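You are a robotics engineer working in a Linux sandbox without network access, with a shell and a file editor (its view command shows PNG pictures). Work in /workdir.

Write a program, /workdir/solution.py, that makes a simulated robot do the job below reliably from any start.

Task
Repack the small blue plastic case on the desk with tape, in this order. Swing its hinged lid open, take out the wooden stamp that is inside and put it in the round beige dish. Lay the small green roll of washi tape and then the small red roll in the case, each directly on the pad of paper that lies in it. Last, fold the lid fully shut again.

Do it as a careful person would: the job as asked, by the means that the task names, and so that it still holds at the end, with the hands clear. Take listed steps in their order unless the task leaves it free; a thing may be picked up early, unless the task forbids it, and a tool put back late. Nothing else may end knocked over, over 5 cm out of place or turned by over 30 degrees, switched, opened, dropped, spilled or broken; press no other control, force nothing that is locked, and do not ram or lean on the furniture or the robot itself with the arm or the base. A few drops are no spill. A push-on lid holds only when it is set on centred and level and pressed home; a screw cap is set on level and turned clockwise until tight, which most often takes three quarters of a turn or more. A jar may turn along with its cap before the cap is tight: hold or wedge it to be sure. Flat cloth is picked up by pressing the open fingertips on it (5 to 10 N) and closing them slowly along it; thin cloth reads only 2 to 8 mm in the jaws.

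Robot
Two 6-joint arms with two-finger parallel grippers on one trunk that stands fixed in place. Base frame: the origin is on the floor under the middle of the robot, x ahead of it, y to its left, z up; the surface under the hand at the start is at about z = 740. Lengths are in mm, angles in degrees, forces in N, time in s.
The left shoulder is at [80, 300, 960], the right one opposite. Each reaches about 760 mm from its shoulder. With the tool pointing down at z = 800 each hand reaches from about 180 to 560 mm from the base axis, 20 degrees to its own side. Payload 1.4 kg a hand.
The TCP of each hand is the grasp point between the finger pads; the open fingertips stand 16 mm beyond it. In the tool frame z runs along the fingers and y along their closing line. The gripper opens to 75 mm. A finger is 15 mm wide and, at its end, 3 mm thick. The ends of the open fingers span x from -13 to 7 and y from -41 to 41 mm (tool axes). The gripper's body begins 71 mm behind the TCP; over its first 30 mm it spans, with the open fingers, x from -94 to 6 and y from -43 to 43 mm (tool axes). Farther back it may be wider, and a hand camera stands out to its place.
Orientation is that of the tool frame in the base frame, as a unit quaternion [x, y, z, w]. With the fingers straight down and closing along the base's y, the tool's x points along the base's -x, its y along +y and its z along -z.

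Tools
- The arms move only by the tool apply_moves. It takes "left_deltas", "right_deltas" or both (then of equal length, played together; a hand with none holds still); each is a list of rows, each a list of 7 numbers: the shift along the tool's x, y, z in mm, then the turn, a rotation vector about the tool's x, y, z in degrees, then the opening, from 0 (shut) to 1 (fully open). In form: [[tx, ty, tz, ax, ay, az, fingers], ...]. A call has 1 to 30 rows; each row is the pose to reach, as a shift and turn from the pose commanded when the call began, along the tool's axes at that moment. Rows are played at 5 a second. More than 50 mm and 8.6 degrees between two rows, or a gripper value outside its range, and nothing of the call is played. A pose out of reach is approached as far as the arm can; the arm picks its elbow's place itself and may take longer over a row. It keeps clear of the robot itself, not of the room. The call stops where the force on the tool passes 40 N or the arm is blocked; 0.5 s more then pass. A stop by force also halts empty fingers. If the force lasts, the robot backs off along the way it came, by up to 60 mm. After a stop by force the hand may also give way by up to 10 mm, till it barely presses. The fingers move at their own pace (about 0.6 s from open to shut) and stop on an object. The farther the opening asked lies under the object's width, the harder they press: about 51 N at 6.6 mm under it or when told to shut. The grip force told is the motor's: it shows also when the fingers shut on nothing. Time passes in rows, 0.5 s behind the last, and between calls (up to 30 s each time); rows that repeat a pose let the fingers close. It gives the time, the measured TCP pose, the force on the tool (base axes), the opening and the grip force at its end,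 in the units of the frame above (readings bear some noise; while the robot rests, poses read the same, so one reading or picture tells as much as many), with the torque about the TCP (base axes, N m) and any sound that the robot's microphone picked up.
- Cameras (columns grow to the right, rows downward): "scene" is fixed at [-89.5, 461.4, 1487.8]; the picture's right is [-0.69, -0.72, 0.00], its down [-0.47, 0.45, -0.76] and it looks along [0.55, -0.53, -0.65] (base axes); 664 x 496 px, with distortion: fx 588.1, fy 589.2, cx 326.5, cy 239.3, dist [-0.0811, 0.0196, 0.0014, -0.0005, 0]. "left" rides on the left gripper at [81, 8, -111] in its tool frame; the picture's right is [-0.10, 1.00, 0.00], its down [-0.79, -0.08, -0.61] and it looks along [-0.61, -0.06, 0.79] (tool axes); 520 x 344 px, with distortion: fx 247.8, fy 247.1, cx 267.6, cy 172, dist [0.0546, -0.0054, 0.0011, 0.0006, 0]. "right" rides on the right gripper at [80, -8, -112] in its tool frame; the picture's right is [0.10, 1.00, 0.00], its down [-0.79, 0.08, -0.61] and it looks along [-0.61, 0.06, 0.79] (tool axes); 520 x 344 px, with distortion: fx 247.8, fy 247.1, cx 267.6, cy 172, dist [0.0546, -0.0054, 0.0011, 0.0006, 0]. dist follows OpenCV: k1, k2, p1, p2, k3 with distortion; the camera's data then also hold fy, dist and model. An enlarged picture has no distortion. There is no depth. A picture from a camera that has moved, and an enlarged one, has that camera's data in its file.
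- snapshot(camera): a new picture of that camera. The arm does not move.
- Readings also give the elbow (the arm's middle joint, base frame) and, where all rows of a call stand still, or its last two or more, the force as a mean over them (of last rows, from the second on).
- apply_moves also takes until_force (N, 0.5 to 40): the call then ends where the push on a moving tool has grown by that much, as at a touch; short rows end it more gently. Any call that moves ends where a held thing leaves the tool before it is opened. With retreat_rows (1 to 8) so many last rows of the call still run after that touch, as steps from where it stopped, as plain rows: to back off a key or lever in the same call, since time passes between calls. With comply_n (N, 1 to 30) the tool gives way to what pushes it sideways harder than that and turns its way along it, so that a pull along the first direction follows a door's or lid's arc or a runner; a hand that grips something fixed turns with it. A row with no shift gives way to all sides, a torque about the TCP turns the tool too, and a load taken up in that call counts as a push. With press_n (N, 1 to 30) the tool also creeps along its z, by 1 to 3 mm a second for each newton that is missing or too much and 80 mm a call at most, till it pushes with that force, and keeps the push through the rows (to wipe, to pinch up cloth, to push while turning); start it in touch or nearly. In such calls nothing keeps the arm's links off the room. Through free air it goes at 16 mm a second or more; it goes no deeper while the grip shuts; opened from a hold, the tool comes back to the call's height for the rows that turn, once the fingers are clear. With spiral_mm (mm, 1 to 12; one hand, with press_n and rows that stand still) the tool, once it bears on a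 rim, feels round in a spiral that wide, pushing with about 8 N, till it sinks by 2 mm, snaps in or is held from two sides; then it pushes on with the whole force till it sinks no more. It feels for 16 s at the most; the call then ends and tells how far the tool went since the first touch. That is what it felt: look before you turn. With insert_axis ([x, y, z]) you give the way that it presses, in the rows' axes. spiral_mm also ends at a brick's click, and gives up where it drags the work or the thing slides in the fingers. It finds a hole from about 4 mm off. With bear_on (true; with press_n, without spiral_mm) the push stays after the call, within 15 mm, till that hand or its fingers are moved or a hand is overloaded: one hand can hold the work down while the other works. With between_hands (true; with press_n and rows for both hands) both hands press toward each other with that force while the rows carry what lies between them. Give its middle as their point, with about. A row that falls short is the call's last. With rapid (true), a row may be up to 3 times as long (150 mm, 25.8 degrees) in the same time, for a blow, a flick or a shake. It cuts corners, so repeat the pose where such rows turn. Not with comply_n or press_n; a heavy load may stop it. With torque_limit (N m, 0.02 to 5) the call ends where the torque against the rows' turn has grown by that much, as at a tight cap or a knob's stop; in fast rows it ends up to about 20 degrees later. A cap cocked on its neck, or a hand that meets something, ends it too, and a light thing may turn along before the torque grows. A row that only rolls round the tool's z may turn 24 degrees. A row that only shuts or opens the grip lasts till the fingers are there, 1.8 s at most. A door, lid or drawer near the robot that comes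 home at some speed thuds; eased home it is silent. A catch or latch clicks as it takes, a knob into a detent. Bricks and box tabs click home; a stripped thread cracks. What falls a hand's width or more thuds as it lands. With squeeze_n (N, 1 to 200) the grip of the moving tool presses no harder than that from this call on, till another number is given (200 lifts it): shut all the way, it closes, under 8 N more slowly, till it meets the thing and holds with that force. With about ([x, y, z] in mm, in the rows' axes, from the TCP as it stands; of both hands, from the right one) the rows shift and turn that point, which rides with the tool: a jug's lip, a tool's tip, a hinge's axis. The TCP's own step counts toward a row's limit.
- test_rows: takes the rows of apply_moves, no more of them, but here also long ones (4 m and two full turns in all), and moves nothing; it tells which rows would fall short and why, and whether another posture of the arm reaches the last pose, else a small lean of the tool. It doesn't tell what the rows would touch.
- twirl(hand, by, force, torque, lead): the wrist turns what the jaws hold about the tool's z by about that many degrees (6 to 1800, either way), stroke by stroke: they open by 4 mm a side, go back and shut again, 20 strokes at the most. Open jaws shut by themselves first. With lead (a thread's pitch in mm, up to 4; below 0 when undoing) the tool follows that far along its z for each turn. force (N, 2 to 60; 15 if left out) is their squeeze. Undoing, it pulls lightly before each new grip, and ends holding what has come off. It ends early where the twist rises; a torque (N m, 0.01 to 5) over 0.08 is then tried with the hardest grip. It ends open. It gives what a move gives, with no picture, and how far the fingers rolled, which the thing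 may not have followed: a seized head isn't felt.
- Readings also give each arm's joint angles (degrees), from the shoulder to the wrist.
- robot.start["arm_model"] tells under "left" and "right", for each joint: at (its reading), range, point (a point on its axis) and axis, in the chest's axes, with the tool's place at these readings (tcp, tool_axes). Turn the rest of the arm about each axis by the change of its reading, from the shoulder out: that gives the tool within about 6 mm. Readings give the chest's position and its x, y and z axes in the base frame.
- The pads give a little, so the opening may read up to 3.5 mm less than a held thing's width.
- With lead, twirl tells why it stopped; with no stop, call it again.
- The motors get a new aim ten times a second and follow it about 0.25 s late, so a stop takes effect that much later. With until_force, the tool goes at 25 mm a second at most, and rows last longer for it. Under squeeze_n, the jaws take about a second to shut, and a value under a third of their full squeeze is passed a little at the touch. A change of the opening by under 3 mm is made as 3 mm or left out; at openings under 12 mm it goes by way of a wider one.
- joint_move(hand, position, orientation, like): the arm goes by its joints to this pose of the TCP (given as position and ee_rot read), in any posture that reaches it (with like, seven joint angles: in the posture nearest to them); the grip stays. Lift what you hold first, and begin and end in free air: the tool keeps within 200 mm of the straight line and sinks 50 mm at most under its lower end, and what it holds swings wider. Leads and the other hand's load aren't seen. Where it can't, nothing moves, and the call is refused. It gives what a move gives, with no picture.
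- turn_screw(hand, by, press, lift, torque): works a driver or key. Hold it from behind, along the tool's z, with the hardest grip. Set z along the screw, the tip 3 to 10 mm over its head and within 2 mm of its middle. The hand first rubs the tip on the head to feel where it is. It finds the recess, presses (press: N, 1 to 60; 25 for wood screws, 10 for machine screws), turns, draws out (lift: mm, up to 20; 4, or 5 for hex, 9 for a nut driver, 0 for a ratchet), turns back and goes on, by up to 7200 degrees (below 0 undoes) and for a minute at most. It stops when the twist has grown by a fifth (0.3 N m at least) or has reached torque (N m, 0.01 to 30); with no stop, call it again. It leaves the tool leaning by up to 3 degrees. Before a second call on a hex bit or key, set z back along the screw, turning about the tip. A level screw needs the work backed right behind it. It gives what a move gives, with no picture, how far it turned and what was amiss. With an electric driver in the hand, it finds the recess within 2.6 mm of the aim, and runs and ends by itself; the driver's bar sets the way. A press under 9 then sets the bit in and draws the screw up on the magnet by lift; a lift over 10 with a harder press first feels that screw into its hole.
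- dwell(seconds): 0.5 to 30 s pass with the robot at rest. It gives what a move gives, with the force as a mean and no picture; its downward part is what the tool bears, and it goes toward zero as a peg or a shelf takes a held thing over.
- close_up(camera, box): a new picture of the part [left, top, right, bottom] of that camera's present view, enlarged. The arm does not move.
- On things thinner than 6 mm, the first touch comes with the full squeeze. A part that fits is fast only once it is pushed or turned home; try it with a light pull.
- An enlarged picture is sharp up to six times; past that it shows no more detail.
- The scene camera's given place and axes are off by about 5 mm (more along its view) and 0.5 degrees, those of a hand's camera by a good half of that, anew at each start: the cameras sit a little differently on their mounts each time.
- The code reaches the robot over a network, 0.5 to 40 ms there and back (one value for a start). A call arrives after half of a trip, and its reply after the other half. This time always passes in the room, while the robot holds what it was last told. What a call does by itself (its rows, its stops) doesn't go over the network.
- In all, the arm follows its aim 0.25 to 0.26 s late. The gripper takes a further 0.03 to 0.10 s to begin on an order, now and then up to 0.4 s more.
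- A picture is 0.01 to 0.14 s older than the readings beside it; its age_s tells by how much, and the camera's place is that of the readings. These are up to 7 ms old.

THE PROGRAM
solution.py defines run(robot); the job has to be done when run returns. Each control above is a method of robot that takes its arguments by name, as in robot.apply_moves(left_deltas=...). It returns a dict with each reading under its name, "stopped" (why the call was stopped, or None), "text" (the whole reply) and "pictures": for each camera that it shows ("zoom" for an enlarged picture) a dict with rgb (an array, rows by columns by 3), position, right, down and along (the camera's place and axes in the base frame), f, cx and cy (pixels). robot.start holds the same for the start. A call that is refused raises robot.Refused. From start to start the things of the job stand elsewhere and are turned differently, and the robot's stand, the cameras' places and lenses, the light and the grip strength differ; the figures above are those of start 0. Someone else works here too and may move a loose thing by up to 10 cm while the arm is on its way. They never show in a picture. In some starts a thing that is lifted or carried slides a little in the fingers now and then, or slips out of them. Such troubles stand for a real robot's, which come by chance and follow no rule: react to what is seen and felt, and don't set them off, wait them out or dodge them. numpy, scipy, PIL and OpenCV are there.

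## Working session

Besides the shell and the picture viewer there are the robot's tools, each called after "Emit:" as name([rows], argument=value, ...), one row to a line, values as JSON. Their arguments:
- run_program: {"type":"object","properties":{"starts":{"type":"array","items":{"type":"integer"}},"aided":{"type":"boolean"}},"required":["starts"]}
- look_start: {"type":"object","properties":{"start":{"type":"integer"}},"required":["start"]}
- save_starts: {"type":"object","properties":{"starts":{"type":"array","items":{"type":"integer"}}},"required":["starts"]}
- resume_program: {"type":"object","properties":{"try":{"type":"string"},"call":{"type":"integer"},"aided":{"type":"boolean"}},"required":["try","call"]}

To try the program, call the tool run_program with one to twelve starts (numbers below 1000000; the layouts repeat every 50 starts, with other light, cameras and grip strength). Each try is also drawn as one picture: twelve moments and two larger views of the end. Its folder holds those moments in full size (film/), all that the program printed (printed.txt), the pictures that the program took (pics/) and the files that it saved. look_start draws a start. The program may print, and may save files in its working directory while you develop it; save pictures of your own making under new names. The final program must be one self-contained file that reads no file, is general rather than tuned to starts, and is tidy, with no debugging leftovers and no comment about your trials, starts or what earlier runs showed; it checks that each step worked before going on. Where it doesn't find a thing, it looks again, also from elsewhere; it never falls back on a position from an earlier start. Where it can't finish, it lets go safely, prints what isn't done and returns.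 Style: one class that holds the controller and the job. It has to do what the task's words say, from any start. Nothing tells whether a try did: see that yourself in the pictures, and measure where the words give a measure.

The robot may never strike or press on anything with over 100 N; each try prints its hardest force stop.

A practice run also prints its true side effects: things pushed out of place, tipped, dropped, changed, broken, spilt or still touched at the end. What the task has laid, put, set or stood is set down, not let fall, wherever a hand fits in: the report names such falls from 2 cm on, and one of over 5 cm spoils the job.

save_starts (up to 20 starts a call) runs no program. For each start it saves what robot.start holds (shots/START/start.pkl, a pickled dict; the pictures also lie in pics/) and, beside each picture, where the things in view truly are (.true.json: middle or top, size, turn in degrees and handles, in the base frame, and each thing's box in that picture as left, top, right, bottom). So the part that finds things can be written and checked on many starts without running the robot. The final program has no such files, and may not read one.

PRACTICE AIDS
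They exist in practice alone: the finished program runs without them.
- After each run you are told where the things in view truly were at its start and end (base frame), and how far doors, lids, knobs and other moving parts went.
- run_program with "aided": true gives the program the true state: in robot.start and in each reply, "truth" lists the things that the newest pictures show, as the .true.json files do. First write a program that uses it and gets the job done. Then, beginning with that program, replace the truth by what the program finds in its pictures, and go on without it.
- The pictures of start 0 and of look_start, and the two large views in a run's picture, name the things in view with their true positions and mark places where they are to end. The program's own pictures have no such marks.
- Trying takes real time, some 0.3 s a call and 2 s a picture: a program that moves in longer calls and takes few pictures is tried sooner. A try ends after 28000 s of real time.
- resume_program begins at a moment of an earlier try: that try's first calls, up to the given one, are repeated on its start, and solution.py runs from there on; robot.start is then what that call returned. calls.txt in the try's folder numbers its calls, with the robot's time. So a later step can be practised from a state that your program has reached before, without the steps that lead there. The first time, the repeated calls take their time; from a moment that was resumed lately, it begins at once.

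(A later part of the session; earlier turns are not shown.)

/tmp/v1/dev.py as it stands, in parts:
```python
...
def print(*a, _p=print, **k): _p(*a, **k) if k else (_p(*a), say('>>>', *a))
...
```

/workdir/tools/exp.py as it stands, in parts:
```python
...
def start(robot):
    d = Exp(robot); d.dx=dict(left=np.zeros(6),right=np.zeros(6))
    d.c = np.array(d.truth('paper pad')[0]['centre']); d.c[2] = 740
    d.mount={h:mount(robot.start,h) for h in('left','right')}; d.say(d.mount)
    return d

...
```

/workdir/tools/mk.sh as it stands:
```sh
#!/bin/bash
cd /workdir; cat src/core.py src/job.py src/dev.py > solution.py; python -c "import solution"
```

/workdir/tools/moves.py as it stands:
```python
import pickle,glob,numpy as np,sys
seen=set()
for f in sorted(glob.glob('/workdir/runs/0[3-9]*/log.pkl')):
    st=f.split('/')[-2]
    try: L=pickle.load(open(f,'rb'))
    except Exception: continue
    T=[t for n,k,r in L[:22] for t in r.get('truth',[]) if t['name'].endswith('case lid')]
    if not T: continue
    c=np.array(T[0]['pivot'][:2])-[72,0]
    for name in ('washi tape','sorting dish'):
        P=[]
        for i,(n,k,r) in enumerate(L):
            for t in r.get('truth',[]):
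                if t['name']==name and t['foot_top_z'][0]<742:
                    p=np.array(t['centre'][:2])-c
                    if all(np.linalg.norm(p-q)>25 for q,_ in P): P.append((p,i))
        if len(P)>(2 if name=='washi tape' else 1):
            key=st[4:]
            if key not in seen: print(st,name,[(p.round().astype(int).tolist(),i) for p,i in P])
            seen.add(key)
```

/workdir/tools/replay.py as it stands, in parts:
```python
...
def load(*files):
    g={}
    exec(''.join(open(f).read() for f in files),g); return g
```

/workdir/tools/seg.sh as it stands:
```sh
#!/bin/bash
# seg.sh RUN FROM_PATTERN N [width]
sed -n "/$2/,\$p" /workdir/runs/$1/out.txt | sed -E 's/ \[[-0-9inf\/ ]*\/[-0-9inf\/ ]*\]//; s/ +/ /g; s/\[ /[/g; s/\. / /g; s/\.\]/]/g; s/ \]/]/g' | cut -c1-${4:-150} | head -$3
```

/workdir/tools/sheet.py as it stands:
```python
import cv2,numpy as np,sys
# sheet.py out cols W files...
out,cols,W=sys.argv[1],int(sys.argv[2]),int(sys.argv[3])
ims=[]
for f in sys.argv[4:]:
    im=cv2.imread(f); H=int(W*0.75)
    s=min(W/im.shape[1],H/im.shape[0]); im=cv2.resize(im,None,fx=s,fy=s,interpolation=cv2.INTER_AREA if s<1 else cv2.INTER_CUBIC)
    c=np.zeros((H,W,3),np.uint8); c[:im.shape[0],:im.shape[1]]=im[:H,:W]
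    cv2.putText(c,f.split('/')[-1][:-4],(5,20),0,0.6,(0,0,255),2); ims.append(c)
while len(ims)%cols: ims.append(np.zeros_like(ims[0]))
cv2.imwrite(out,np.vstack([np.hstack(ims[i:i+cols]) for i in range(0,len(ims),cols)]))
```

View /workdir/runs/052_start38/film.png

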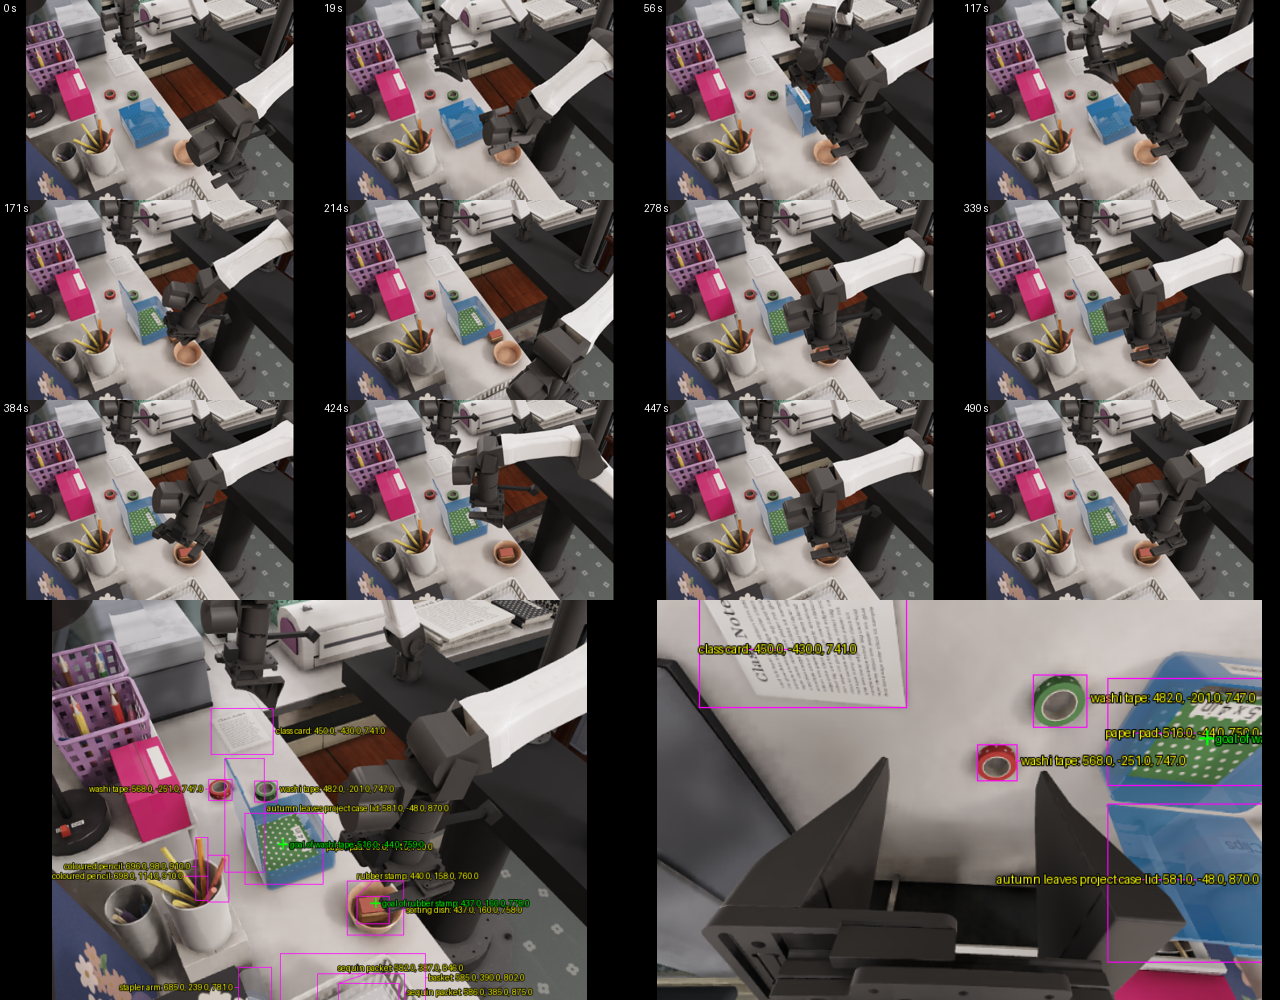

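```bash
cd /workdir && P=runs/052_start38/pics; python tools/sheet.py /workdir/view/s.jpg 3 480 $P/100_left.png $P/111_left.png $P/113_left.png $P/114_left.png $P/117_left.png $P/122_left.png $P/152_left.png $P/159_left.png $P/164_left.png $P/167_left.png $P/178_left.png $P/184_left.png; sed -n 76,100p runs/052_start38/calls.txt | tr '\n' ';'; for n in 100 111 113 114 117 122 152 159 164 167 178 184; do python -c "
import json;d=json.load(open('$P/${n}_left.json'));print($n,d['position'],d['along'])"; done
```

```text
76 154.8 s snapshot;77 158.7 s apply_moves;78 158.7 s snapshot;79 160.7 s apply_moves;80 160.7 s snapshot;81 162.4 s apply_moves;82 163.3 s apply_moves;83 164.6 s apply_moves;84 167.1 s apply_moves;85 171.3 s apply_moves;86 172.4 s apply_moves;87 173.5 s apply_moves;88 175.2 s apply_moves;89 175.2 s snapshot;90 179.2 s apply_moves;91 179.2 s snapshot;92 180.4 s snapshot;93 184.6 s apply_moves;94 184.6 s snapshot;95 184.6 s snapshot;96 184.7 s snapshot;97 184.8 s snapshot;98 188.7 s apply_moves;99 188.7 s snapshot;100 192.2 s apply_moves;100 [373.3, -41.5, 841.6] [0.9942, -0.0074, -0.1071]
111 [336.1, 187.1, 911.0] [0.8521, -0.2377, -0.4664]
113 [322.3, 31.1, 975.8] [0.7508, -0.35, -0.5601]
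114 [322.3, 31.0, 975.8] [0.7509, -0.3501, -0.56]
117 [390.5, 149.5, 987.3] [0.7827, 0.4054, -0.4723]
122 [346.4, 179.0, 910.4] [0.8473, -0.2378, -0.4748]
152 [368.7, 140.4, 1018.0] [0.5757, -0.3358, -0.7456]
159 [274.6, 70.8, 800.1] [0.9963, -0.077, 0.0397]
164 [311.9, 186.0, 907.4] [0.8514, -0.2386, -0.4672]
167 [297.9, 204.4, 864.7] [0.931, -0.3466, -0.1145]
178 [310.6, 187.6, 908.7] [0.8514, -0.237, -0.4679]
184 [312.3, 128.0, 909.8] [0.7562, -0.4515, -0.4736]
```

View /workdir/view/s.jpg

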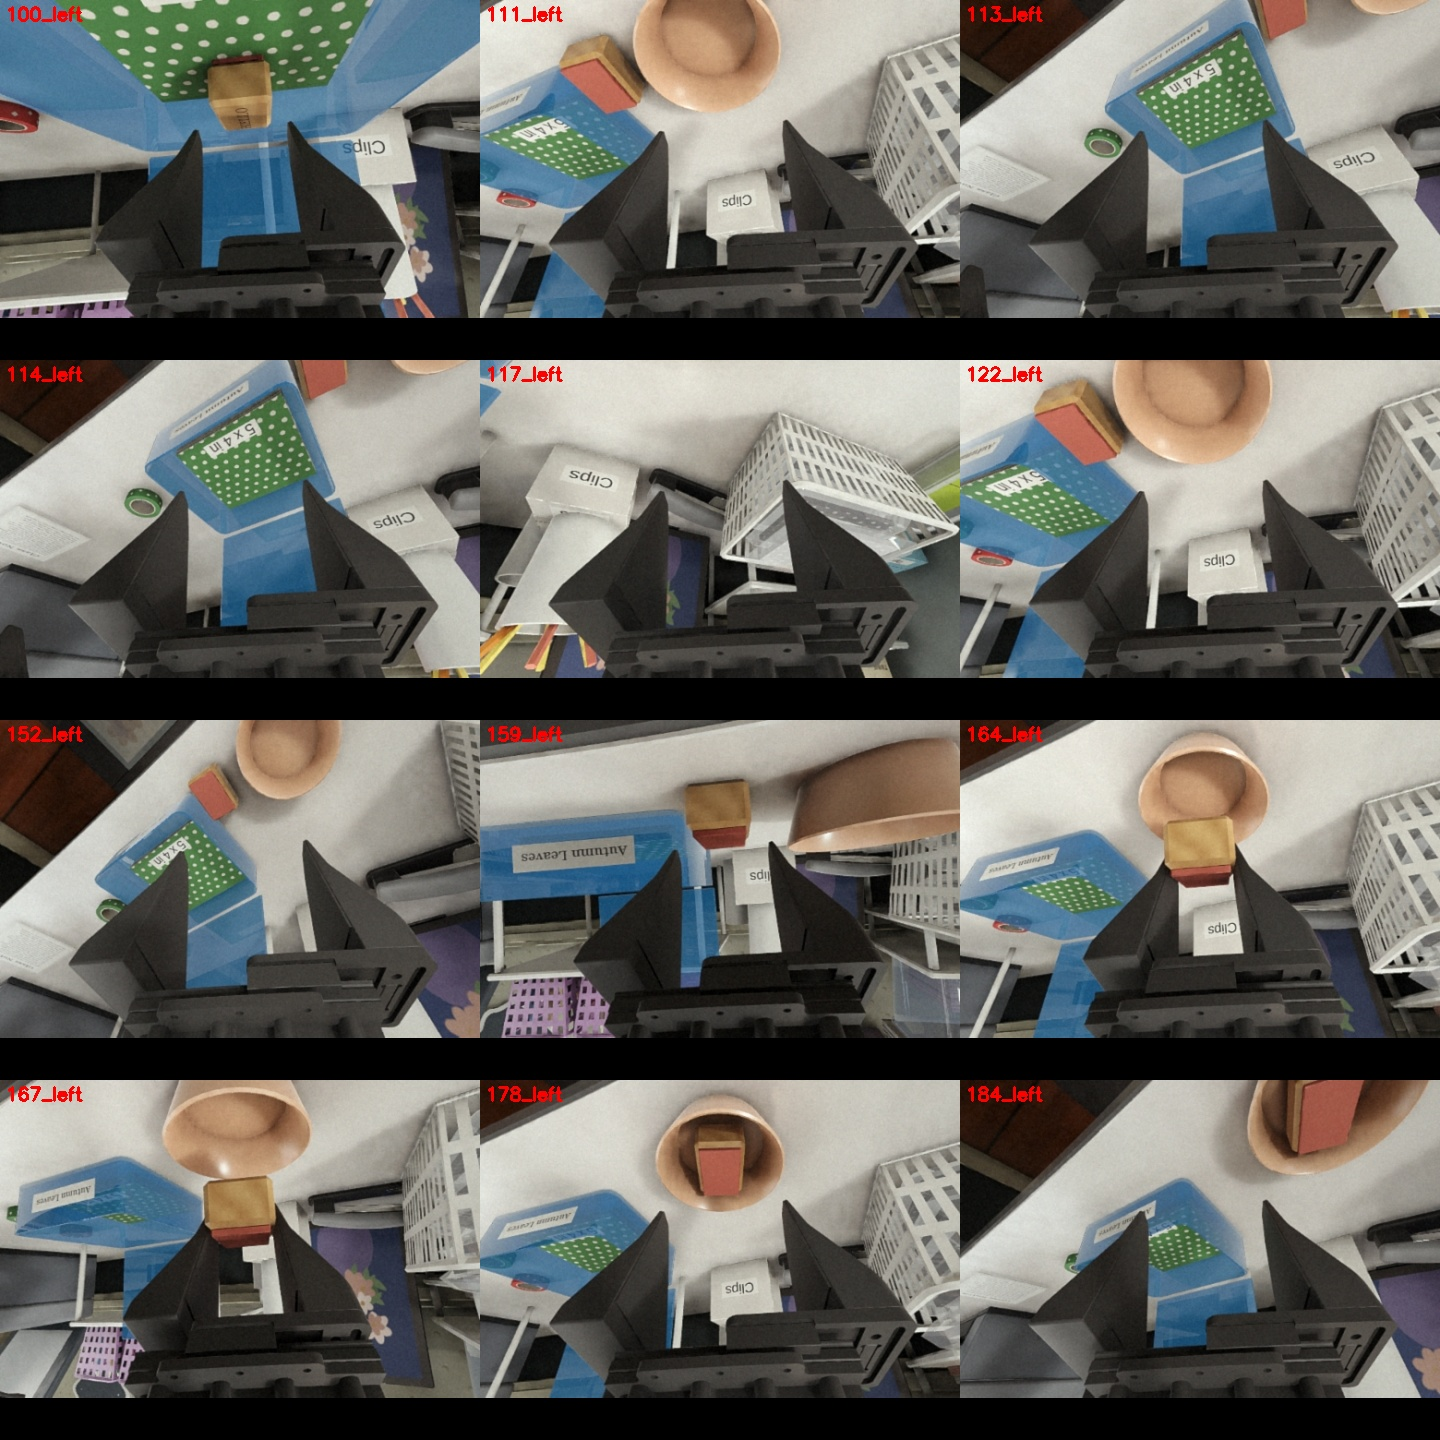

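```bash
cd /workdir && mkdir -p keep/final_052 && cp solution.py keep/final_052/ && tools/mk.sh && grep -h -B3 "held thing left" runs/0[4-5]*/out.txt | grep "held thing left" | sed -E 's/ +/ /g' | cut -c1-220 | grep "#" | head -60
```

```text
 #82 156.3 l tcp [455.5 72.8 838.3] err defl 0 F [0.1, -0.5, 0.7] w 0.6 0.1 STOP !!stopped in row 5 (left hand): the held thing left the tool; the commanded pose is now the measured one
 #95 179.0 l tcp [478.6 70.5 843.5] err defl 0 F [-2.2, 2.6, 0.0] w 23.7 0.1 STOP !!stopped in row 4 (left hand): the held thing left the tool; the commanded pose is now the measured one
 #130 228.4 r tcp [ 450.6 -174.2 838.5] err defl 0 F [1.4, 0.4, -0.8] w 32.1 0.1 STOP !!stopped in row 6 (right hand): the held thing left the tool; the commanded pose is now the measured one
 #107 199.3 r tcp [ 402.1 -262.7 841.8] err defl 0 F [-0.3, -0.3, 1.3] w 17.3 0.0 STOP !!stopped in row 6 (right hand): the held thing left the tool; the commanded pose is now the measured one
 #113 198.8 r tcp [ 459.4 -224.6 841.7] err defl 0 F [2.7, -0.8, -2.0] w 24.3 0.2 STOP !!stopped in row 6 (right hand): the held thing left the tool; the commanded pose is now the measured one
 #83 153.8 l tcp [462.4 20.4 839.4] err defl 0 F [-3.8, 4.5, -0.8] w 7.7 0.1 STOP !!stopped in row 5 (left hand): the held thing left the tool; the commanded pose is now the measured one
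 #145 281.2 r tcp [ 500.1 -228.8 839.5] err defl 0 F [-0.1, 0.9, 0.2] w 20.3 0.1 STOP !!stopped in row 7 (right hand): the held thing left the tool; the commanded pose is now the measured one
 #162 307.3 r tcp [ 512.8 -231.2 838.6] err defl 0 F [-1.6, -0.5, 0.4] w 19.9 0.0 STOP !!stopped in row 6 (right hand): the held thing left the tool; the commanded pose is now the measured one
 #84 169.0 l tcp [466.9 -29.9 837.6] err defl 0 F [-2.1, 3.6, -0.4] w 2.0 0.0 STOP !!stopped in row 5 (left hand): the held thing left the tool; the commanded pose is now the measured one
 #133 259.2 r tcp [ 530.5 -189.7 840.2] err defl 0 F [-6.2, -0.8, 0.1] w 32.5 0.0 STOP !!stopped in row 6 (right hand): the held thing left the tool; the commanded pose is now the measured one
```

Emit:
run_program(starts=[38], aided=true)

```text
start 38: the program ran to its end; ended at 322 s after 163 calls; force stops 0; side effects: none; picture: runs/053_start38/film.png
truly, at the start (base frame, mm): autumn leaves project case lid middle [509.0, -30.0, 798.0], turned to -0.0 degrees (shut 0.0, open 170.0); rubber stamp middle [510.0, -30.0, 771.0], turned -180.0 degrees; sorting dish middle [436.0, 157.0, 758.0], turned 98.0 degrees; washi tape middle [482.0, -201.0, 747.0], turned -166.0 degrees; paper pad middle [510.0, -30.0, 750.0], turned -90.0 degrees; washi tape middle [568.0, -251.0, 747.0], turned -69.0 degrees; class card middle [450.0, -430.0, 741.0], turned -180.0 degrees; sequin packet middle [586.0, 385.0, 875.0], turned 179.0 degrees; sequin packet middle [582.0, 387.0, 846.0], turned 180.0 degrees; sequin packet middle [586.0, 386.0, 817.0], turned 178.0 degrees; sequin packet middle [581.0, 393.0, 788.0], turned -179.0 degrees; basket middle [585.0, 390.0, 802.0], turned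 -90.0 degrees; sequin packet middle [582.0, 389.0, 759.0], turned -178.0 degrees; stapler arm middle [685.0, 239.0, 781.0], turned to -0.0 degrees (shut 0.0, open 9.0); project case middle [510.0, -30.0, 768.0], turned -90.0 degrees; stapler middle [685.0, 240.0, 756.0], turned -100.0 degrees
truly, at the end (base frame, mm): autumn leaves project case lid middle [487.0, -32.0, 798.0], turned to -0.0 degrees (shut 0.0, open 170.0); rubber stamp middle [444.0, 152.0, 760.0], turned 157.0 degrees; sorting dish middle [438.0, 155.0, 758.0], turned 97.0 degrees; washi tape middle [472.0, -9.0, 763.0], turned -158.0 degrees; paper pad middle [498.0, -32.0, 750.0], turned -92.0 degrees; washi tape middle [509.0, -53.0, 763.0], turned -91.0 degrees; sequin packet middle [586.0, 385.0, 875.0], turned 179.0 degrees; sequin packet middle [582.0, 387.0, 846.0], turned 180.0 degrees; class card middle [450.0, -430.0, 741.0], turned -180.0 degrees; basket middle [585.0, 390.0, 802.0], turned -90.0 degrees; coloured pencil middle [698.0, 114.0, 910.0], turned -176.0 degrees; stapler arm middle [685.0, 239.0, 781.0], turned to -0.0 degrees (shut 0.0, open 9.0); coloured pencil middle [696.0, 98.0, 910.0], turned -117.0 degrees; gel pen middle [705.0, -209.0, 979.0], turned -31.0 degrees; coloured pencil middle [712.0, 120.0, 910.0], turned 124.0 degrees; gel pen middle [720.0, -318.0, 1006.0], turned 180.0 degrees
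truly, parts that move: autumn leaves project case lid turns from 0 (shut) to 170 (open) degrees: -0 at the start, -0 to 104.4 on the way, -0 at the end; stapler arm turns from 0 (shut) to 9 (open) degrees: -0 at the start, -0 to -0 on the way, -0 at the end
The case is repacked and shut.
```

```bash
cd /workdir && tools/seg.sh 053_start38 "== stow left stamp" 42 170; python - <<'E'
import pickle,numpy as np
from scipy.spatial.transform import Rotation as Ro
np.set_printoptions(precision=1,suppress=True,linewidth=200)
L=pickle.load(open('/workdir/runs/053_start38/log.pkl','rb'))
for i,(n,k,r) in enumerate(L):
    if n=='apply_moves' and 'left_deltas' in k and 76<i<92:
        print(i,r['t'],len(k['left_deltas']),r['left_position'],r['left_width'],r['left_grip_force'],[ (t['centre'],t['tilt']) for t in r.get('truth',[]) if t['name']=='rubber stamp'])
E
```

```text
== stow left stamp
== pick left stamp
== sight left stamp
 #73 151.6 l tcp [420.6 1.2 890.3] err [-1 -0.9 -0.2] defl 3 F [-4.8, 4.7, -1.8] w 75.1 0.1
#74 see l case ok 0.98>0.98 [480.3 -24.7 740 -0.7 -0 89.2] dpiv [-7.8 9.5 0] dtab [-4.9 9.5 0] lid 88.3
#75 see l stamp ok 0.97>0.93 [518.7 -24.1 756 -1.4] d [-9.3 8.9 0] yaw 178.0 tilt 0
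 #76 156.9 l tcp [497.3 -23.8 843] err [-0.6 -0.2 -0.6] defl 4 F [-4.3, 4.1, 0.0] w 75.1 0.1
#77 see l stamp ok 0.96>0.94 [519.7 -23.9 756 -0.6] d [-8.3 9.1 -0] yaw 178.0 tilt 0
 #78 159.0 l tcp [506.4 -24.6 806.5] err [-1.3 -0.9 -0.4] defl 4 F [-3.9, 3.3, 0.9] w 56.0 0.1
#79 see l stamp ok 0.95>0.94 [520.3 -23.7 756 -0.6] d [-7.7 9.3 -0] yaw 178.0 tilt 0
 #80 160.7 l tcp [515.2 -23 791.6] err [-1.1 0.7 -0.4] defl 8 F [-0.5, -0.6, 1.6] w 56.0 0.1
 #81 162.0 l tcp [514.9 -22.5 779.3] err [-1.3 1.2 -0.7] defl 8 F [-0.3, -0.7, 1.6] w 56.0 0.0
 #82 164.5 l tcp [515 -22.3 778.3] err [-1.2 1.4 -1.7] defl 7 F [-2.6, 1.0, 1.9] w 35.5 16.8
== sight left dish
 #83 168.8 l tcp [435.7 169.8 834] err [-0.1 0.6 -1] defl 5 F [-0.3, -0.2, 1.2] w 35.5 17.1
#84 see l dish ok 0.86>0.88 [425.2 162.4 740 0] d [-10.8 5.4 -0] yaw 98.0 tilt 0
 #85 171.5 l tcp [406.3 168.3 829.1] err [-3.8 0.5 -3.6] defl 2 F [-0.2, 0.2, 2.4] w 35.5 16.5
#86 see l dish ok 0.92>0.90 [424.3 162.2 740 -0] d [-11.7 5.2 -0] yaw 98.0 tilt 0
== put left
 #87 173.4 l tcp [413.2 165.9 782.1] err [-6.2 2 -5.2] defl 5 F [-2.2, 0.4, 1.4] w 35.5 16.7
 #88 174.3 l tcp [418.9 165.1 785.6] err [-0.5 1.2 -1.7] defl 12 F [0.2, 0.0, -2.4] w 35.5 17.0
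 #89 175.8 l tcp [419.3 163.4 778] err [-0.1 -0.5 -1.3] defl 1 F [-1.0, 0.0, 2.2] w 35.5 17.2
 #90 177.2 l tcp [423.6 162.4 777.4] err [4.2 -1.6 4.1] defl 8 F [-3.1, 0.6, 3.2] w 35.5 17.0
 #91 178.9 l tcp [427.8 160.5 776] err [8.4 -3.5 8.8] defl 21 F [-1.6, 1.2, 6.7] w 35.5 16.0
 #92 180.0 l tcp [421.6 163 766.9] err [2.1 -1 -0.4] defl 11 F [1.3, 0.8, 3.0] w 47.5 0.1
 #93 181.6 l tcp [414.1 166.4 793.9] err [-2 1.2 -1.8] defl 3 F [4.8, -2.5, -4.9] w 47.5 0.1
 #94 182.9 l tcp [406.4 169 846.1] err [0.5 0.1 -0] defl 7 F [0.3, 1.2, -3.5] w 47.5 0.1
== sight left dish
 #95 185.4 l tcp [409.9 166.5 834.4] err [0.1 0.4 -0.6] defl 5 F [-0.8, 0.3, 1.5] w 74.5 0.0
#96 see l dish ok 0.94>0.94 [424.9 162 740 -0] d [-13.1 7 -0] yaw 97.0 tilt 0
 #97 189.0 l tcp [430 239.3 925] err [-0.5 -0.6 -0.6] defl 2 F [-3.9, 0.7, -1.1] w 74.5 0.1
== stow right green
== pick right green
== sight right green
 #98 192.0 r tcp [468.4 -207.5 834.5] err [-0.7 0.6 -0.5] defl 5 F [-0.3, 0.9, 1.2] w 75.1 0.1
#99 see r green ok 0.85>0.91 [480.2 -197 740 0] d [-1.8 4 -0] yaw -166.0 tilt 0
 #100 194.8 r tcp [456.9 -201.4 791.4] err [-1.9 -0.6 -0.1] defl 6 F [1.0, -0.5, 2.1] w 75.1 0.0
#101 see r green ok 0.91>0.90 [479.6 -196.6 740 0] d [-2.4 4.4 -0] yaw -166.0 tilt 0
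 #102 196.3 r tcp [464.3 -199.9 783.3] err [-2.5 -1 -1.6] defl 5 F [-2.9, -0.8, 2.2] w 70.0 0.1
#103 see r green ok 0.87>0.89 [479 -196.8 740 0] d [-3 4.2 -0] yaw -166.0 tilt 0
 #104 198.0 r tcp [472.1 -198 769.3] err [-2 -0.3 -0.6] defl 4 F [-2.7, -0.6, 2.1] w 70.0 0.1
 #105 199.3 r tcp [472 -197.8 757.6] err [-2.1 -0.1 -0.4] defl 3 F [-3.0, -1.3, 2.5] w 70.0 0.2
78 159.0 6 [512.9, -46.0, 819.9] 56.0 0.1 [([528.0, -33.0, 771.0], 0)]
80 160.7 4 [521.0, -43.7, 805.3] 56.0 0.1 [([528.0, -33.0, 771.0], 0)]
81 162.0 4 [520.9, -43.3, 792.9] 56.0 0.0 [([528.0, -33.0, 771.0], 0)]
82 164.5 3 [521.0, -43.1, 792.0] 35.5 16.8 [([528.0, -31.0, 771.0], 0)]
83 168.8 18 [450.4, 155.8, 841.6] 35.5 17.1 [([449.0, 163.0, 822.0], 17)]
85 171.5 9 [416.1, 156.4, 839.3] 35.5 16.5 [([424.0, 163.0, 815.0], 8)]
87 173.4 5 [424.2, 151.8, 793.0] 35.5 16.7 [([432.0, 158.0, 768.0], 8)]
88 174.3 2 [430.1, 150.9, 797.7] 35.5 17.0 [([438.0, 156.0, 772.0], 9)]
89 175.8 5 [429.8, 149.6, 788.8] 35.5 17.2 [([438.0, 155.0, 764.0], 9)]
90 177.2 4 [433.3, 148.7, 787.7] 35.5 17.0 [([442.0, 154.0, 764.0], 9)]
91 178.9 6 [436.3, 147.2, 785.4] 35.5 16.0 [([444.0, 153.0, 762.0], 5)]
```

```bash
cd /workdir && cat > solution.py <<'E'
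def run(robot):
    s = robot.start
    print(s['left_position'], s['left_ee_rot'], s['left_width'], s['left_grip_force'])
    for cam in ('scene', 'left'):
        r = robot.snapshot(camera=cam)
        for t in r.get('truth', []):
            if t['name'] in ('rubber stamp', 'project case', 'paper pad') or t['name'].endswith('case lid'):
                print(cam, {k: v for k, v in t.items() if k in ('name', 'centre', 'yaw', 'tilt', 'pivot', 'now', 'foot_top_z')})
E
```

```text
(no output)
```

Emit:
resume_program(try="052_start38", call=84, aided=true)

```text
start 38: the program ran to its end; ended at 167 s after 2 calls; force stops 0; side effects: rubber stamp is still touched; picture: runs/054_start38/film.png
truly, at the start (base frame, mm): autumn leaves project case lid middle [509.0, -30.0, 798.0], turned to -0.0 degrees (shut 0.0, open 170.0); rubber stamp middle [510.0, -30.0, 771.0], turned -180.0 degrees; sorting dish middle [436.0, 157.0, 758.0], turned 98.0 degrees; washi tape middle [482.0, -201.0, 747.0], turned -166.0 degrees; paper pad middle [510.0, -30.0, 750.0], turned -90.0 degrees; washi tape middle [568.0, -251.0, 747.0], turned -69.0 degrees; class card middle [450.0, -430.0, 741.0], turned -180.0 degrees; sequin packet middle [586.0, 385.0, 875.0], turned 179.0 degrees; sequin packet middle [582.0, 387.0, 846.0], turned 180.0 degrees; sequin packet middle [586.0, 386.0, 817.0], turned 178.0 degrees; sequin packet middle [581.0, 393.0, 788.0], turned -179.0 degrees; basket middle [585.0, 390.0, 802.0], turned -90.0 degrees; sequin packet middle [582.0, 389.0, 759.0], turned -178.0 degrees; stapler arm middle [685.0, 239.0, 781.0], turned to -0.0 degrees (shut 0.0, open 9.0); project case middle [510.0, -30.0, 768.0], turned -90.0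 degrees; stapler middle [685.0, 240.0, 756.0], turned -100.0 degrees
truly, at the end (base frame, mm): autumn leaves project case lid middle [559.0, -31.0, 870.0], turned to 91.5 degrees (shut 0.0, open 170.0); rubber stamp middle [524.0, -30.0, 771.0], turned 180.0 degrees; sorting dish middle [436.0, 157.0, 758.0], turned 98.0 degrees; washi tape middle [482.0, -201.0, 747.0], turned -166.0 degrees; paper pad middle [494.0, -31.0, 750.0], turned -90.0 degrees; washi tape middle [568.0, -251.0, 747.0], turned -69.0 degrees; project case middle [484.0, -31.0, 768.0], turned -90.0 degrees; clips carton middle [710.0, 100.0, 785.0], turned -90.0 degrees; class card middle [450.0, -430.0, 741.0], turned -180.0 degrees; pen cup middle [710.0, 105.0, 890.0], turned 180.0 degrees; coloured pencil middle [696.0, 98.0, 910.0], turned -117.0 degrees; coloured pencil middle [708.0, 90.0, 910.0], turned -56.0 degrees; coloured pencil middle [698.0, 114.0, 910.0], turned -176.0 degrees; coloured pencil middle [722.0, 96.0, 910.0], turned 4.0 degrees; coloured pencil middle [712.0, 120.0, 910.0], turned 124.0 degrees; gel pen middle [788.0, 43.0, 804.0], turned -117.0 degrees
truly, parts that move: autumn leaves project case lid turns from 0 (shut) to 170 (open) degrees: -0 at the start, -0 to 105 on the way, 91.5 at the end; stapler arm turns from 0 (shut) to 9 (open) degrees: -0 at the start, -0 to -0 on the way, -0 at the end
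[520.1, -42.9, 794.0] [-0.048, 0.919, -0.025, 0.39] 35.5 17.0
scene {'name': 'autumn leaves project case lid', 'centre': [559.0, -31.0, 870.0], 'pivot': [556.0, -31.0, 797.0], 'now': 91.5}
scene {'name': 'rubber stamp', 'centre': [524.0, -30.0, 771.0], 'yaw': 180.0, 'tilt': 0, 'foot_top_z': [756.0, 786.0]}
scene {'name': 'paper pad', 'centre': [494.0, -31.0, 750.0], 'yaw': -90.0, 'tilt': 0, 'foot_top_z': [744.0, 756.0]}
scene {'name': 'project case', 'centre': [484.0, -31.0, 768.0], 'yaw': -90.0, 'tilt': 0, 'foot_top_z': [740.0, 796.0]}
left {'name': 'autumn leaves project case lid', 'centre': [559.0, -31.0, 870.0], 'pivot': [556.0, -31.0, 797.0], 'now': 91.5}
left {'name': 'rubber stamp', 'centre': [524.0, -30.0, 771.0], 'yaw': 180.0, 'tilt': 0, 'foot_top_z': [756.0, 786.0]}
left {'name': 'paper pad', 'centre': [494.0, -31.0, 750.0], 'yaw': -90.0, 'tilt': 0, 'foot_top_z': [744.0, 756.0]}
left {'name': 'project case', 'centre': [484.0, -31.0, 768.0], 'yaw': -90.0, 'tilt': 0, 'foot_top_z': [740.0, 796.0]}
```

Emit:
resume_program(try="052_start38", call=85, aided=true)

```text
start 38: the program ran to its end; ended at 172 s after 2 calls; force stops 0; side effects: rubber stamp is still touched; picture: runs/055_start38/film.png
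truly, at the start (base frame, mm): autumn leaves project case lid middle [509.0, -30.0, 798.0], turned to -0.0 degrees (shut 0.0, open 170.0); rubber stamp middle [510.0, -30.0, 771.0], turned -180.0 degrees; sorting dish middle [436.0, 157.0, 758.0], turned 98.0 degrees; washi tape middle [482.0, -201.0, 747.0], turned -166.0 degrees; paper pad middle [510.0, -30.0, 750.0], turned -90.0 degrees; washi tape middle [568.0, -251.0, 747.0], turned -69.0 degrees; class card middle [450.0, -430.0, 741.0], turned -180.0 degrees; sequin packet middle [586.0, 385.0, 875.0], turned 179.0 degrees; sequin packet middle [582.0, 387.0, 846.0], turned 180.0 degrees; sequin packet middle [586.0, 386.0, 817.0], turned 178.0 degrees; sequin packet middle [581.0, 393.0, 788.0], turned -179.0 degrees; basket middle [585.0, 390.0, 802.0], turned -90.0 degrees; sequin packet middle [582.0, 389.0, 759.0], turned -178.0 degrees; stapler arm middle [685.0, 239.0, 781.0], turned to -0.0 degrees (shut 0.0, open 9.0); project case middle [510.0, -30.0, 768.0], turned -90.0 degrees; stapler middle [685.0, 240.0, 756.0], turned -100.0 degrees
truly, at the end (base frame, mm): autumn leaves project case lid middle [559.0, -31.0, 870.0], turned to 91.5 degrees (shut 0.0, open 170.0); rubber stamp middle [448.0, 163.0, 829.0], turned 164.0 degrees; sorting dish middle [436.0, 157.0, 758.0], turned 98.0 degrees; washi tape middle [482.0, -201.0, 747.0], turned -166.0 degrees; paper pad middle [494.0, -31.0, 750.0], turned -90.0 degrees; washi tape middle [568.0, -251.0, 747.0], turned -69.0 degrees; project case middle [484.0, -31.0, 768.0], turned -90.0 degrees; class card middle [450.0, -430.0, 741.0], turned -180.0 degrees; stapler arm middle [685.0, 239.0, 781.0], turned to -0.0 degrees (shut 0.0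, open 9.0); stapler middle [685.0, 240.0, 756.0], turned -100.0 degrees; sequin packet middle [582.0, 387.0, 846.0], turned 180.0 degrees; sequin packet middle [586.0, 386.0, 817.0], turned 178.0 degrees; sequin packet middle [586.0, 385.0, 875.0], turned 179.0 degrees; coloured pencil middle [698.0, 114.0, 910.0], turned -176.0 degrees; coloured pencil middle [696.0, 98.0, 910.0], turned -117.0 degrees; basket middle [585.0, 390.0, 802.0], turned -90.0 degrees
truly, parts that move: autumn leaves project case lid turns from 0 (shut) to 170 (open) degrees: -0 at the start, -0 to 91.5 on the way, 91.5 at the end; stapler arm turns from 0 (shut) to 9 (open) degrees: -0 at the start, -0 to -0 on the way, -0 at the end
[450.7, 155.5, 843.6] [0.101, 0.973, -0.023, 0.208] 35.5 17.0
scene {'name': 'autumn leaves project case lid', 'centre': [559.0, -31.0, 870.0], 'pivot': [556.0, -31.0, 797.0], 'now': 91.5}
scene {'name': 'rubber stamp', 'centre': [448.0, 163.0, 829.0], 'yaw': 164.0, 'tilt': 21, 'foot_top_z': [805.0, 852.0]}
scene {'name': 'paper pad', 'centre': [494.0, -31.0, 750.0], 'yaw': -90.0, 'tilt': 0, 'foot_top_z': [744.0, 756.0]}
scene {'name': 'project case', 'centre': [484.0, -31.0, 768.0], 'yaw': -90.0, 'tilt': 0, 'foot_top_z': [740.0, 796.0]}
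left {'name': 'autumn leaves project case lid', 'centre': [559.0, -31.0, 870.0], 'pivot': [556.0, -31.0, 797.0], 'now': 91.5}
left {'name': 'rubber stamp', 'centre': [448.0, 163.0, 829.0], 'yaw': 164.0, 'tilt': 21, 'foot_top_z': [805.0, 852.0]}
left {'name': 'paper pad', 'centre': [494.0, -31.0, 750.0], 'yaw': -90.0, 'tilt': 0, 'foot_top_z': [744.0, 756.0]}
left {'name': 'project case', 'centre': [484.0, -31.0, 768.0], 'yaw': -90.0, 'tilt': 0, 'foot_top_z': [740.0, 796.0]}
```

```bash
cd /workdir && ls runs/055_start38/pics | tail -8; python - <<'E'
import cv2,glob,numpy as np
a=cv2.imread('/workdir/runs/052_start38/pics/118_scene.png'); b=cv2.imread(sorted(glob.glob('/workdir/runs/055_start38/pics/*scene.png'))[-1])
print(a.shape,b.shape)
def m(im):
    h=cv2.cvtColor(im,cv2.COLOR_BGR2HSV); return ((abs(h[...,0].astype(int)-104)<11)&(h[...,1]>90)&(h[...,2]>80))
k=m(a)&m(b); ys,xs=np.nonzero(k); cx,cy=int(np.median(xs)),int(np.median(ys))
c=lambda im: cv2.resize(im[max(cy-70,0):cy+70,max(cx-80,0):cx+80],None,fx=3,fy=3,interpolation=cv2.INTER_CUBIC)
cv2.imwrite('/workdir/view/s.jpg',np.hstack([c(a),c(b),cv2.absdiff(c(a),c(b))*2]))
E
```

```text
109_scene.json
109_scene.png
110_left.json
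110_left.png
(496, 664, 3) (496, 664, 3)
```

View /workdir/view/s.jpg

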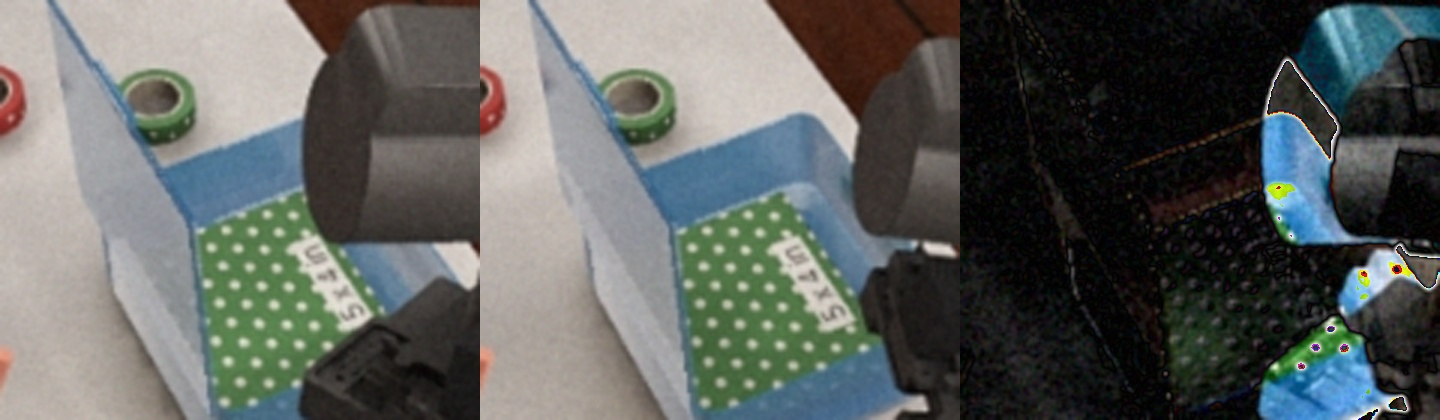

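```bash
cd /workdir && cat src/faults.py; grep -l "held thing left" runs/*/printed.txt runs/*/out.txt | cut -d/ -f2 | sort -u | tr '\n' ' '; echo; grep -h "held thing left" runs/*/printed.txt | sed -E 's/.*(Trying to [a-z ]*).*row ([0-9]+).*/\1 \2/' | sort | uniq -c; ls runs | wc -l; timeout 500 python tools/moves.py; python -c "
import pickle;s=pickle.load(open('shots/0/start.pkl','rb'));print(s['arm_model']['left']['range'])"; sed -n 505,525p src/core.py
```

```text
KEYS = {72: ((397.3, 297.6, 885.2), (397.1, -303.0, 884.7)), 73: ((400.9, 303.1, 887.4), (396.6, -300.6, 884.2)), 74: ((398.4, 302.6, 886.2), (398.7, -299.5, 884.8)), 75: ((397.4, 299.2, 885.0), (398.0, -299.4, 884.7)), 76: ((397.3, 302.9, 885.4), (399.0, -299.4, 884.8)), 79: ((397.1, 301.7, 884.9), (396.9, -302.6, 884.7))}
FAULT = {72: 'raise', 73: 'lower', 74: 'stamp', 75: 'roll', 76: 'nodish', 79: 'slide'}
class Faulty(Dev):
    def __init__(s, robot):
        k = min(KEYS, key=lambda k: np.abs(np.array(KEYS[k]) - [robot.start['left_position'], robot.start['right_position']]).sum())
        s.fault = FAULT[k]; s.used = set(); say('FAULT', s.fault); super().__init__(robot)
    def once(s, f, tag=''):
        if s.fault == f and f + tag not in s.used: s.used.add(f + tag); say('INJECT', f, tag); return True
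    def raise_lid(s, hand):
        if s.once('raise'):
            go = s.go
            def off(**k):
                k[hand] = [a._replace(at=a.at + ([-25, 0, 0] if a.at[2] < 900 else 0) + ([0, 0, 12] if a.at[2] > 800 else np.zeros(3))) for a in (k[hand] if isinstance(k[hand], list) else [k[hand]])]; go(**k)
            see = s.see; s.go = off
            try: super().raise_lid(hand)
            finally: del s.go
        else: super().raise_lid(hand)
    def lower_lid(s, hand):
        if s.once('lower'): s.adopt_lid(AJAR)
        else: super().lower_lid(hand)
    def press_lid(s, hand):
        if not s.once('lower', 'press'): super().press_lid(hand)
    def drop(s, hand, at):
        s.travel(hand, Aim(np.array(at, float), s.held.source.axes, None, TCP)); s.grip(hand, 60); s.grip(hand, 0)
    def pick(s, hand, name):
        super().pick(hand, name)
        if name == 'stamp' and s.once('stamp'): s.drop(hand, [*(s.belief('case')[:2] + [-20, 165]), 800])
        if name == 'green' and s.once('roll'): s.drop(hand, s.on_case([10, -25, 62]))
        if name == 'red' and s.once('roll', 'red'): s.drop(hand, [*(s.belief('case')[:2] + [-30, -150]), 815])
        if s.once('slide', name): s.held = s.held._replace(foot=s.held.foot + s.held.source.axes.T @ [0, 0, 11 if name != 'stamp' else 20])
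    def see(s, cam, name): return False if s.fault == 'nodish' and name == 'dish' else super().see(cam, name)
Dev_ = Faulty
def run(robot):
    d = Faulty(robot)
    try: d.run()
    except Exception: say(_tb.format_exc()[-700:])
    finally: d.save()
014_start3 019_start19 020_start69 030_start1 031_start1 032_start1 033_start1 037_start7 040_start18 041_start18 042_start3 042_start8 044_start26 045_start53 049_start75 050_start107 050_start121 052_start35 052_start38 
      2 Trying to lay the green roll in the case 6
      3 Trying to lay the red roll in the case 6
      1 Trying to lay the red roll in the case 7
      1 Trying to put the stamp in the dish 15
      1 Trying to put the stamp in the dish 4
      4 Trying to put the stamp in the dish 5
      1 [486.4, 69.8, 813.7] 20.2 0.0 stopped in row 1 (left hand): the held thing left the tool; the commanded pose is now the measured one [([491.0, 78.0, 771.0], 0)]
147
042_start8 washi tape [([-37, -224], 0), ([63, -381], 0), ([51, -263], 117)]
044_start17 washi tape [([24, -139], 0), ([81, -370], 0), ([-53, -165], 100)]
044_start26 washi tape [([31, -185], 0), ([68, -275], 0), ([54, -198], 143)]
045_start53 washi tape [([-50, -253], 0), ([29, -187], 0), ([30, -124], 135)]
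045_start58 washi tape [([-37, -224], 0), ([63, -381], 0), ([67, -461], 120)]
046_start59 sorting dish [([-63, 210], 0), ([-31, 210], 111), ([-2, 210], 147)]
047_start69 washi tape [([-40, -207], 0), ([108, -203], 0), ([23, -168], 98)]
047_start70 washi tape [([-61, -141], 0), ([111, -328], 0), ([103, -403], 126)]
048_start72 washi tape [([-85, -276], 0), ([36, -140], 0), ([-50, -176], 118)]
048_start78 washi tape [([46, -163], 0), ([71, -365], 0), ([131, -363], 120)]
049_start79 sorting dish [([15, 189], 0), ([47, 184], 99)]
050_start106 washi tape [([44, -176], 0), ([-100, -239], 0), ([114, -145], 103)]
050_start108 washi tape [([-37, -224], 0), ([63, -381], 0), ([40, -453], 144)]
[[-148.0, 173.0], [-88.0, 118.0], [0.0, 0.0], [2.0, 175.0], [-88.0, 88.0], [2.0, 178.0], [-118.0, 118.0]]
                "light": (r + g + b) / 3, "hue": hue, "hand": ((rich < 0.3) & (value < 0.52)).astype(np.float32),
                "bulk": gaussian_filter(binary_fill_holes(masks["case"]).astype(np.float32), 1)}
        return maps, masks

    def view(self, name, picture):
        """A camera and the colour masks of its picture, without the green pad and what is in the jaws."""
        camera, masks = self.camera(name, picture, self.state), self.colours(picture)[1]
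        if "case" in self.known:
            masks["green"] &= ~self.region(camera, self.on_case(BODY))
        if self.held and self.holds(self.held.hand):
            at, axes = self.where(self.held.hand, TCP)
            free = ~self.region(camera, at + 1.3 * self.held.corners @ axes.T)
            masks = {key: mask & free for key, mask in masks.items()}
        return camera, masks

    def patch(self, camera, corners):
        """The pixels of the last picture that show a convex patch and aren't hidden by the hand."""
        inside = self.region(self.camera(camera, self.picture, self.state), corners)
        return inside & (self.colours(self.picture)[0]["hand"] == 0)

    # -------------------------------------------------------------------------------------------- finding by the colour
```

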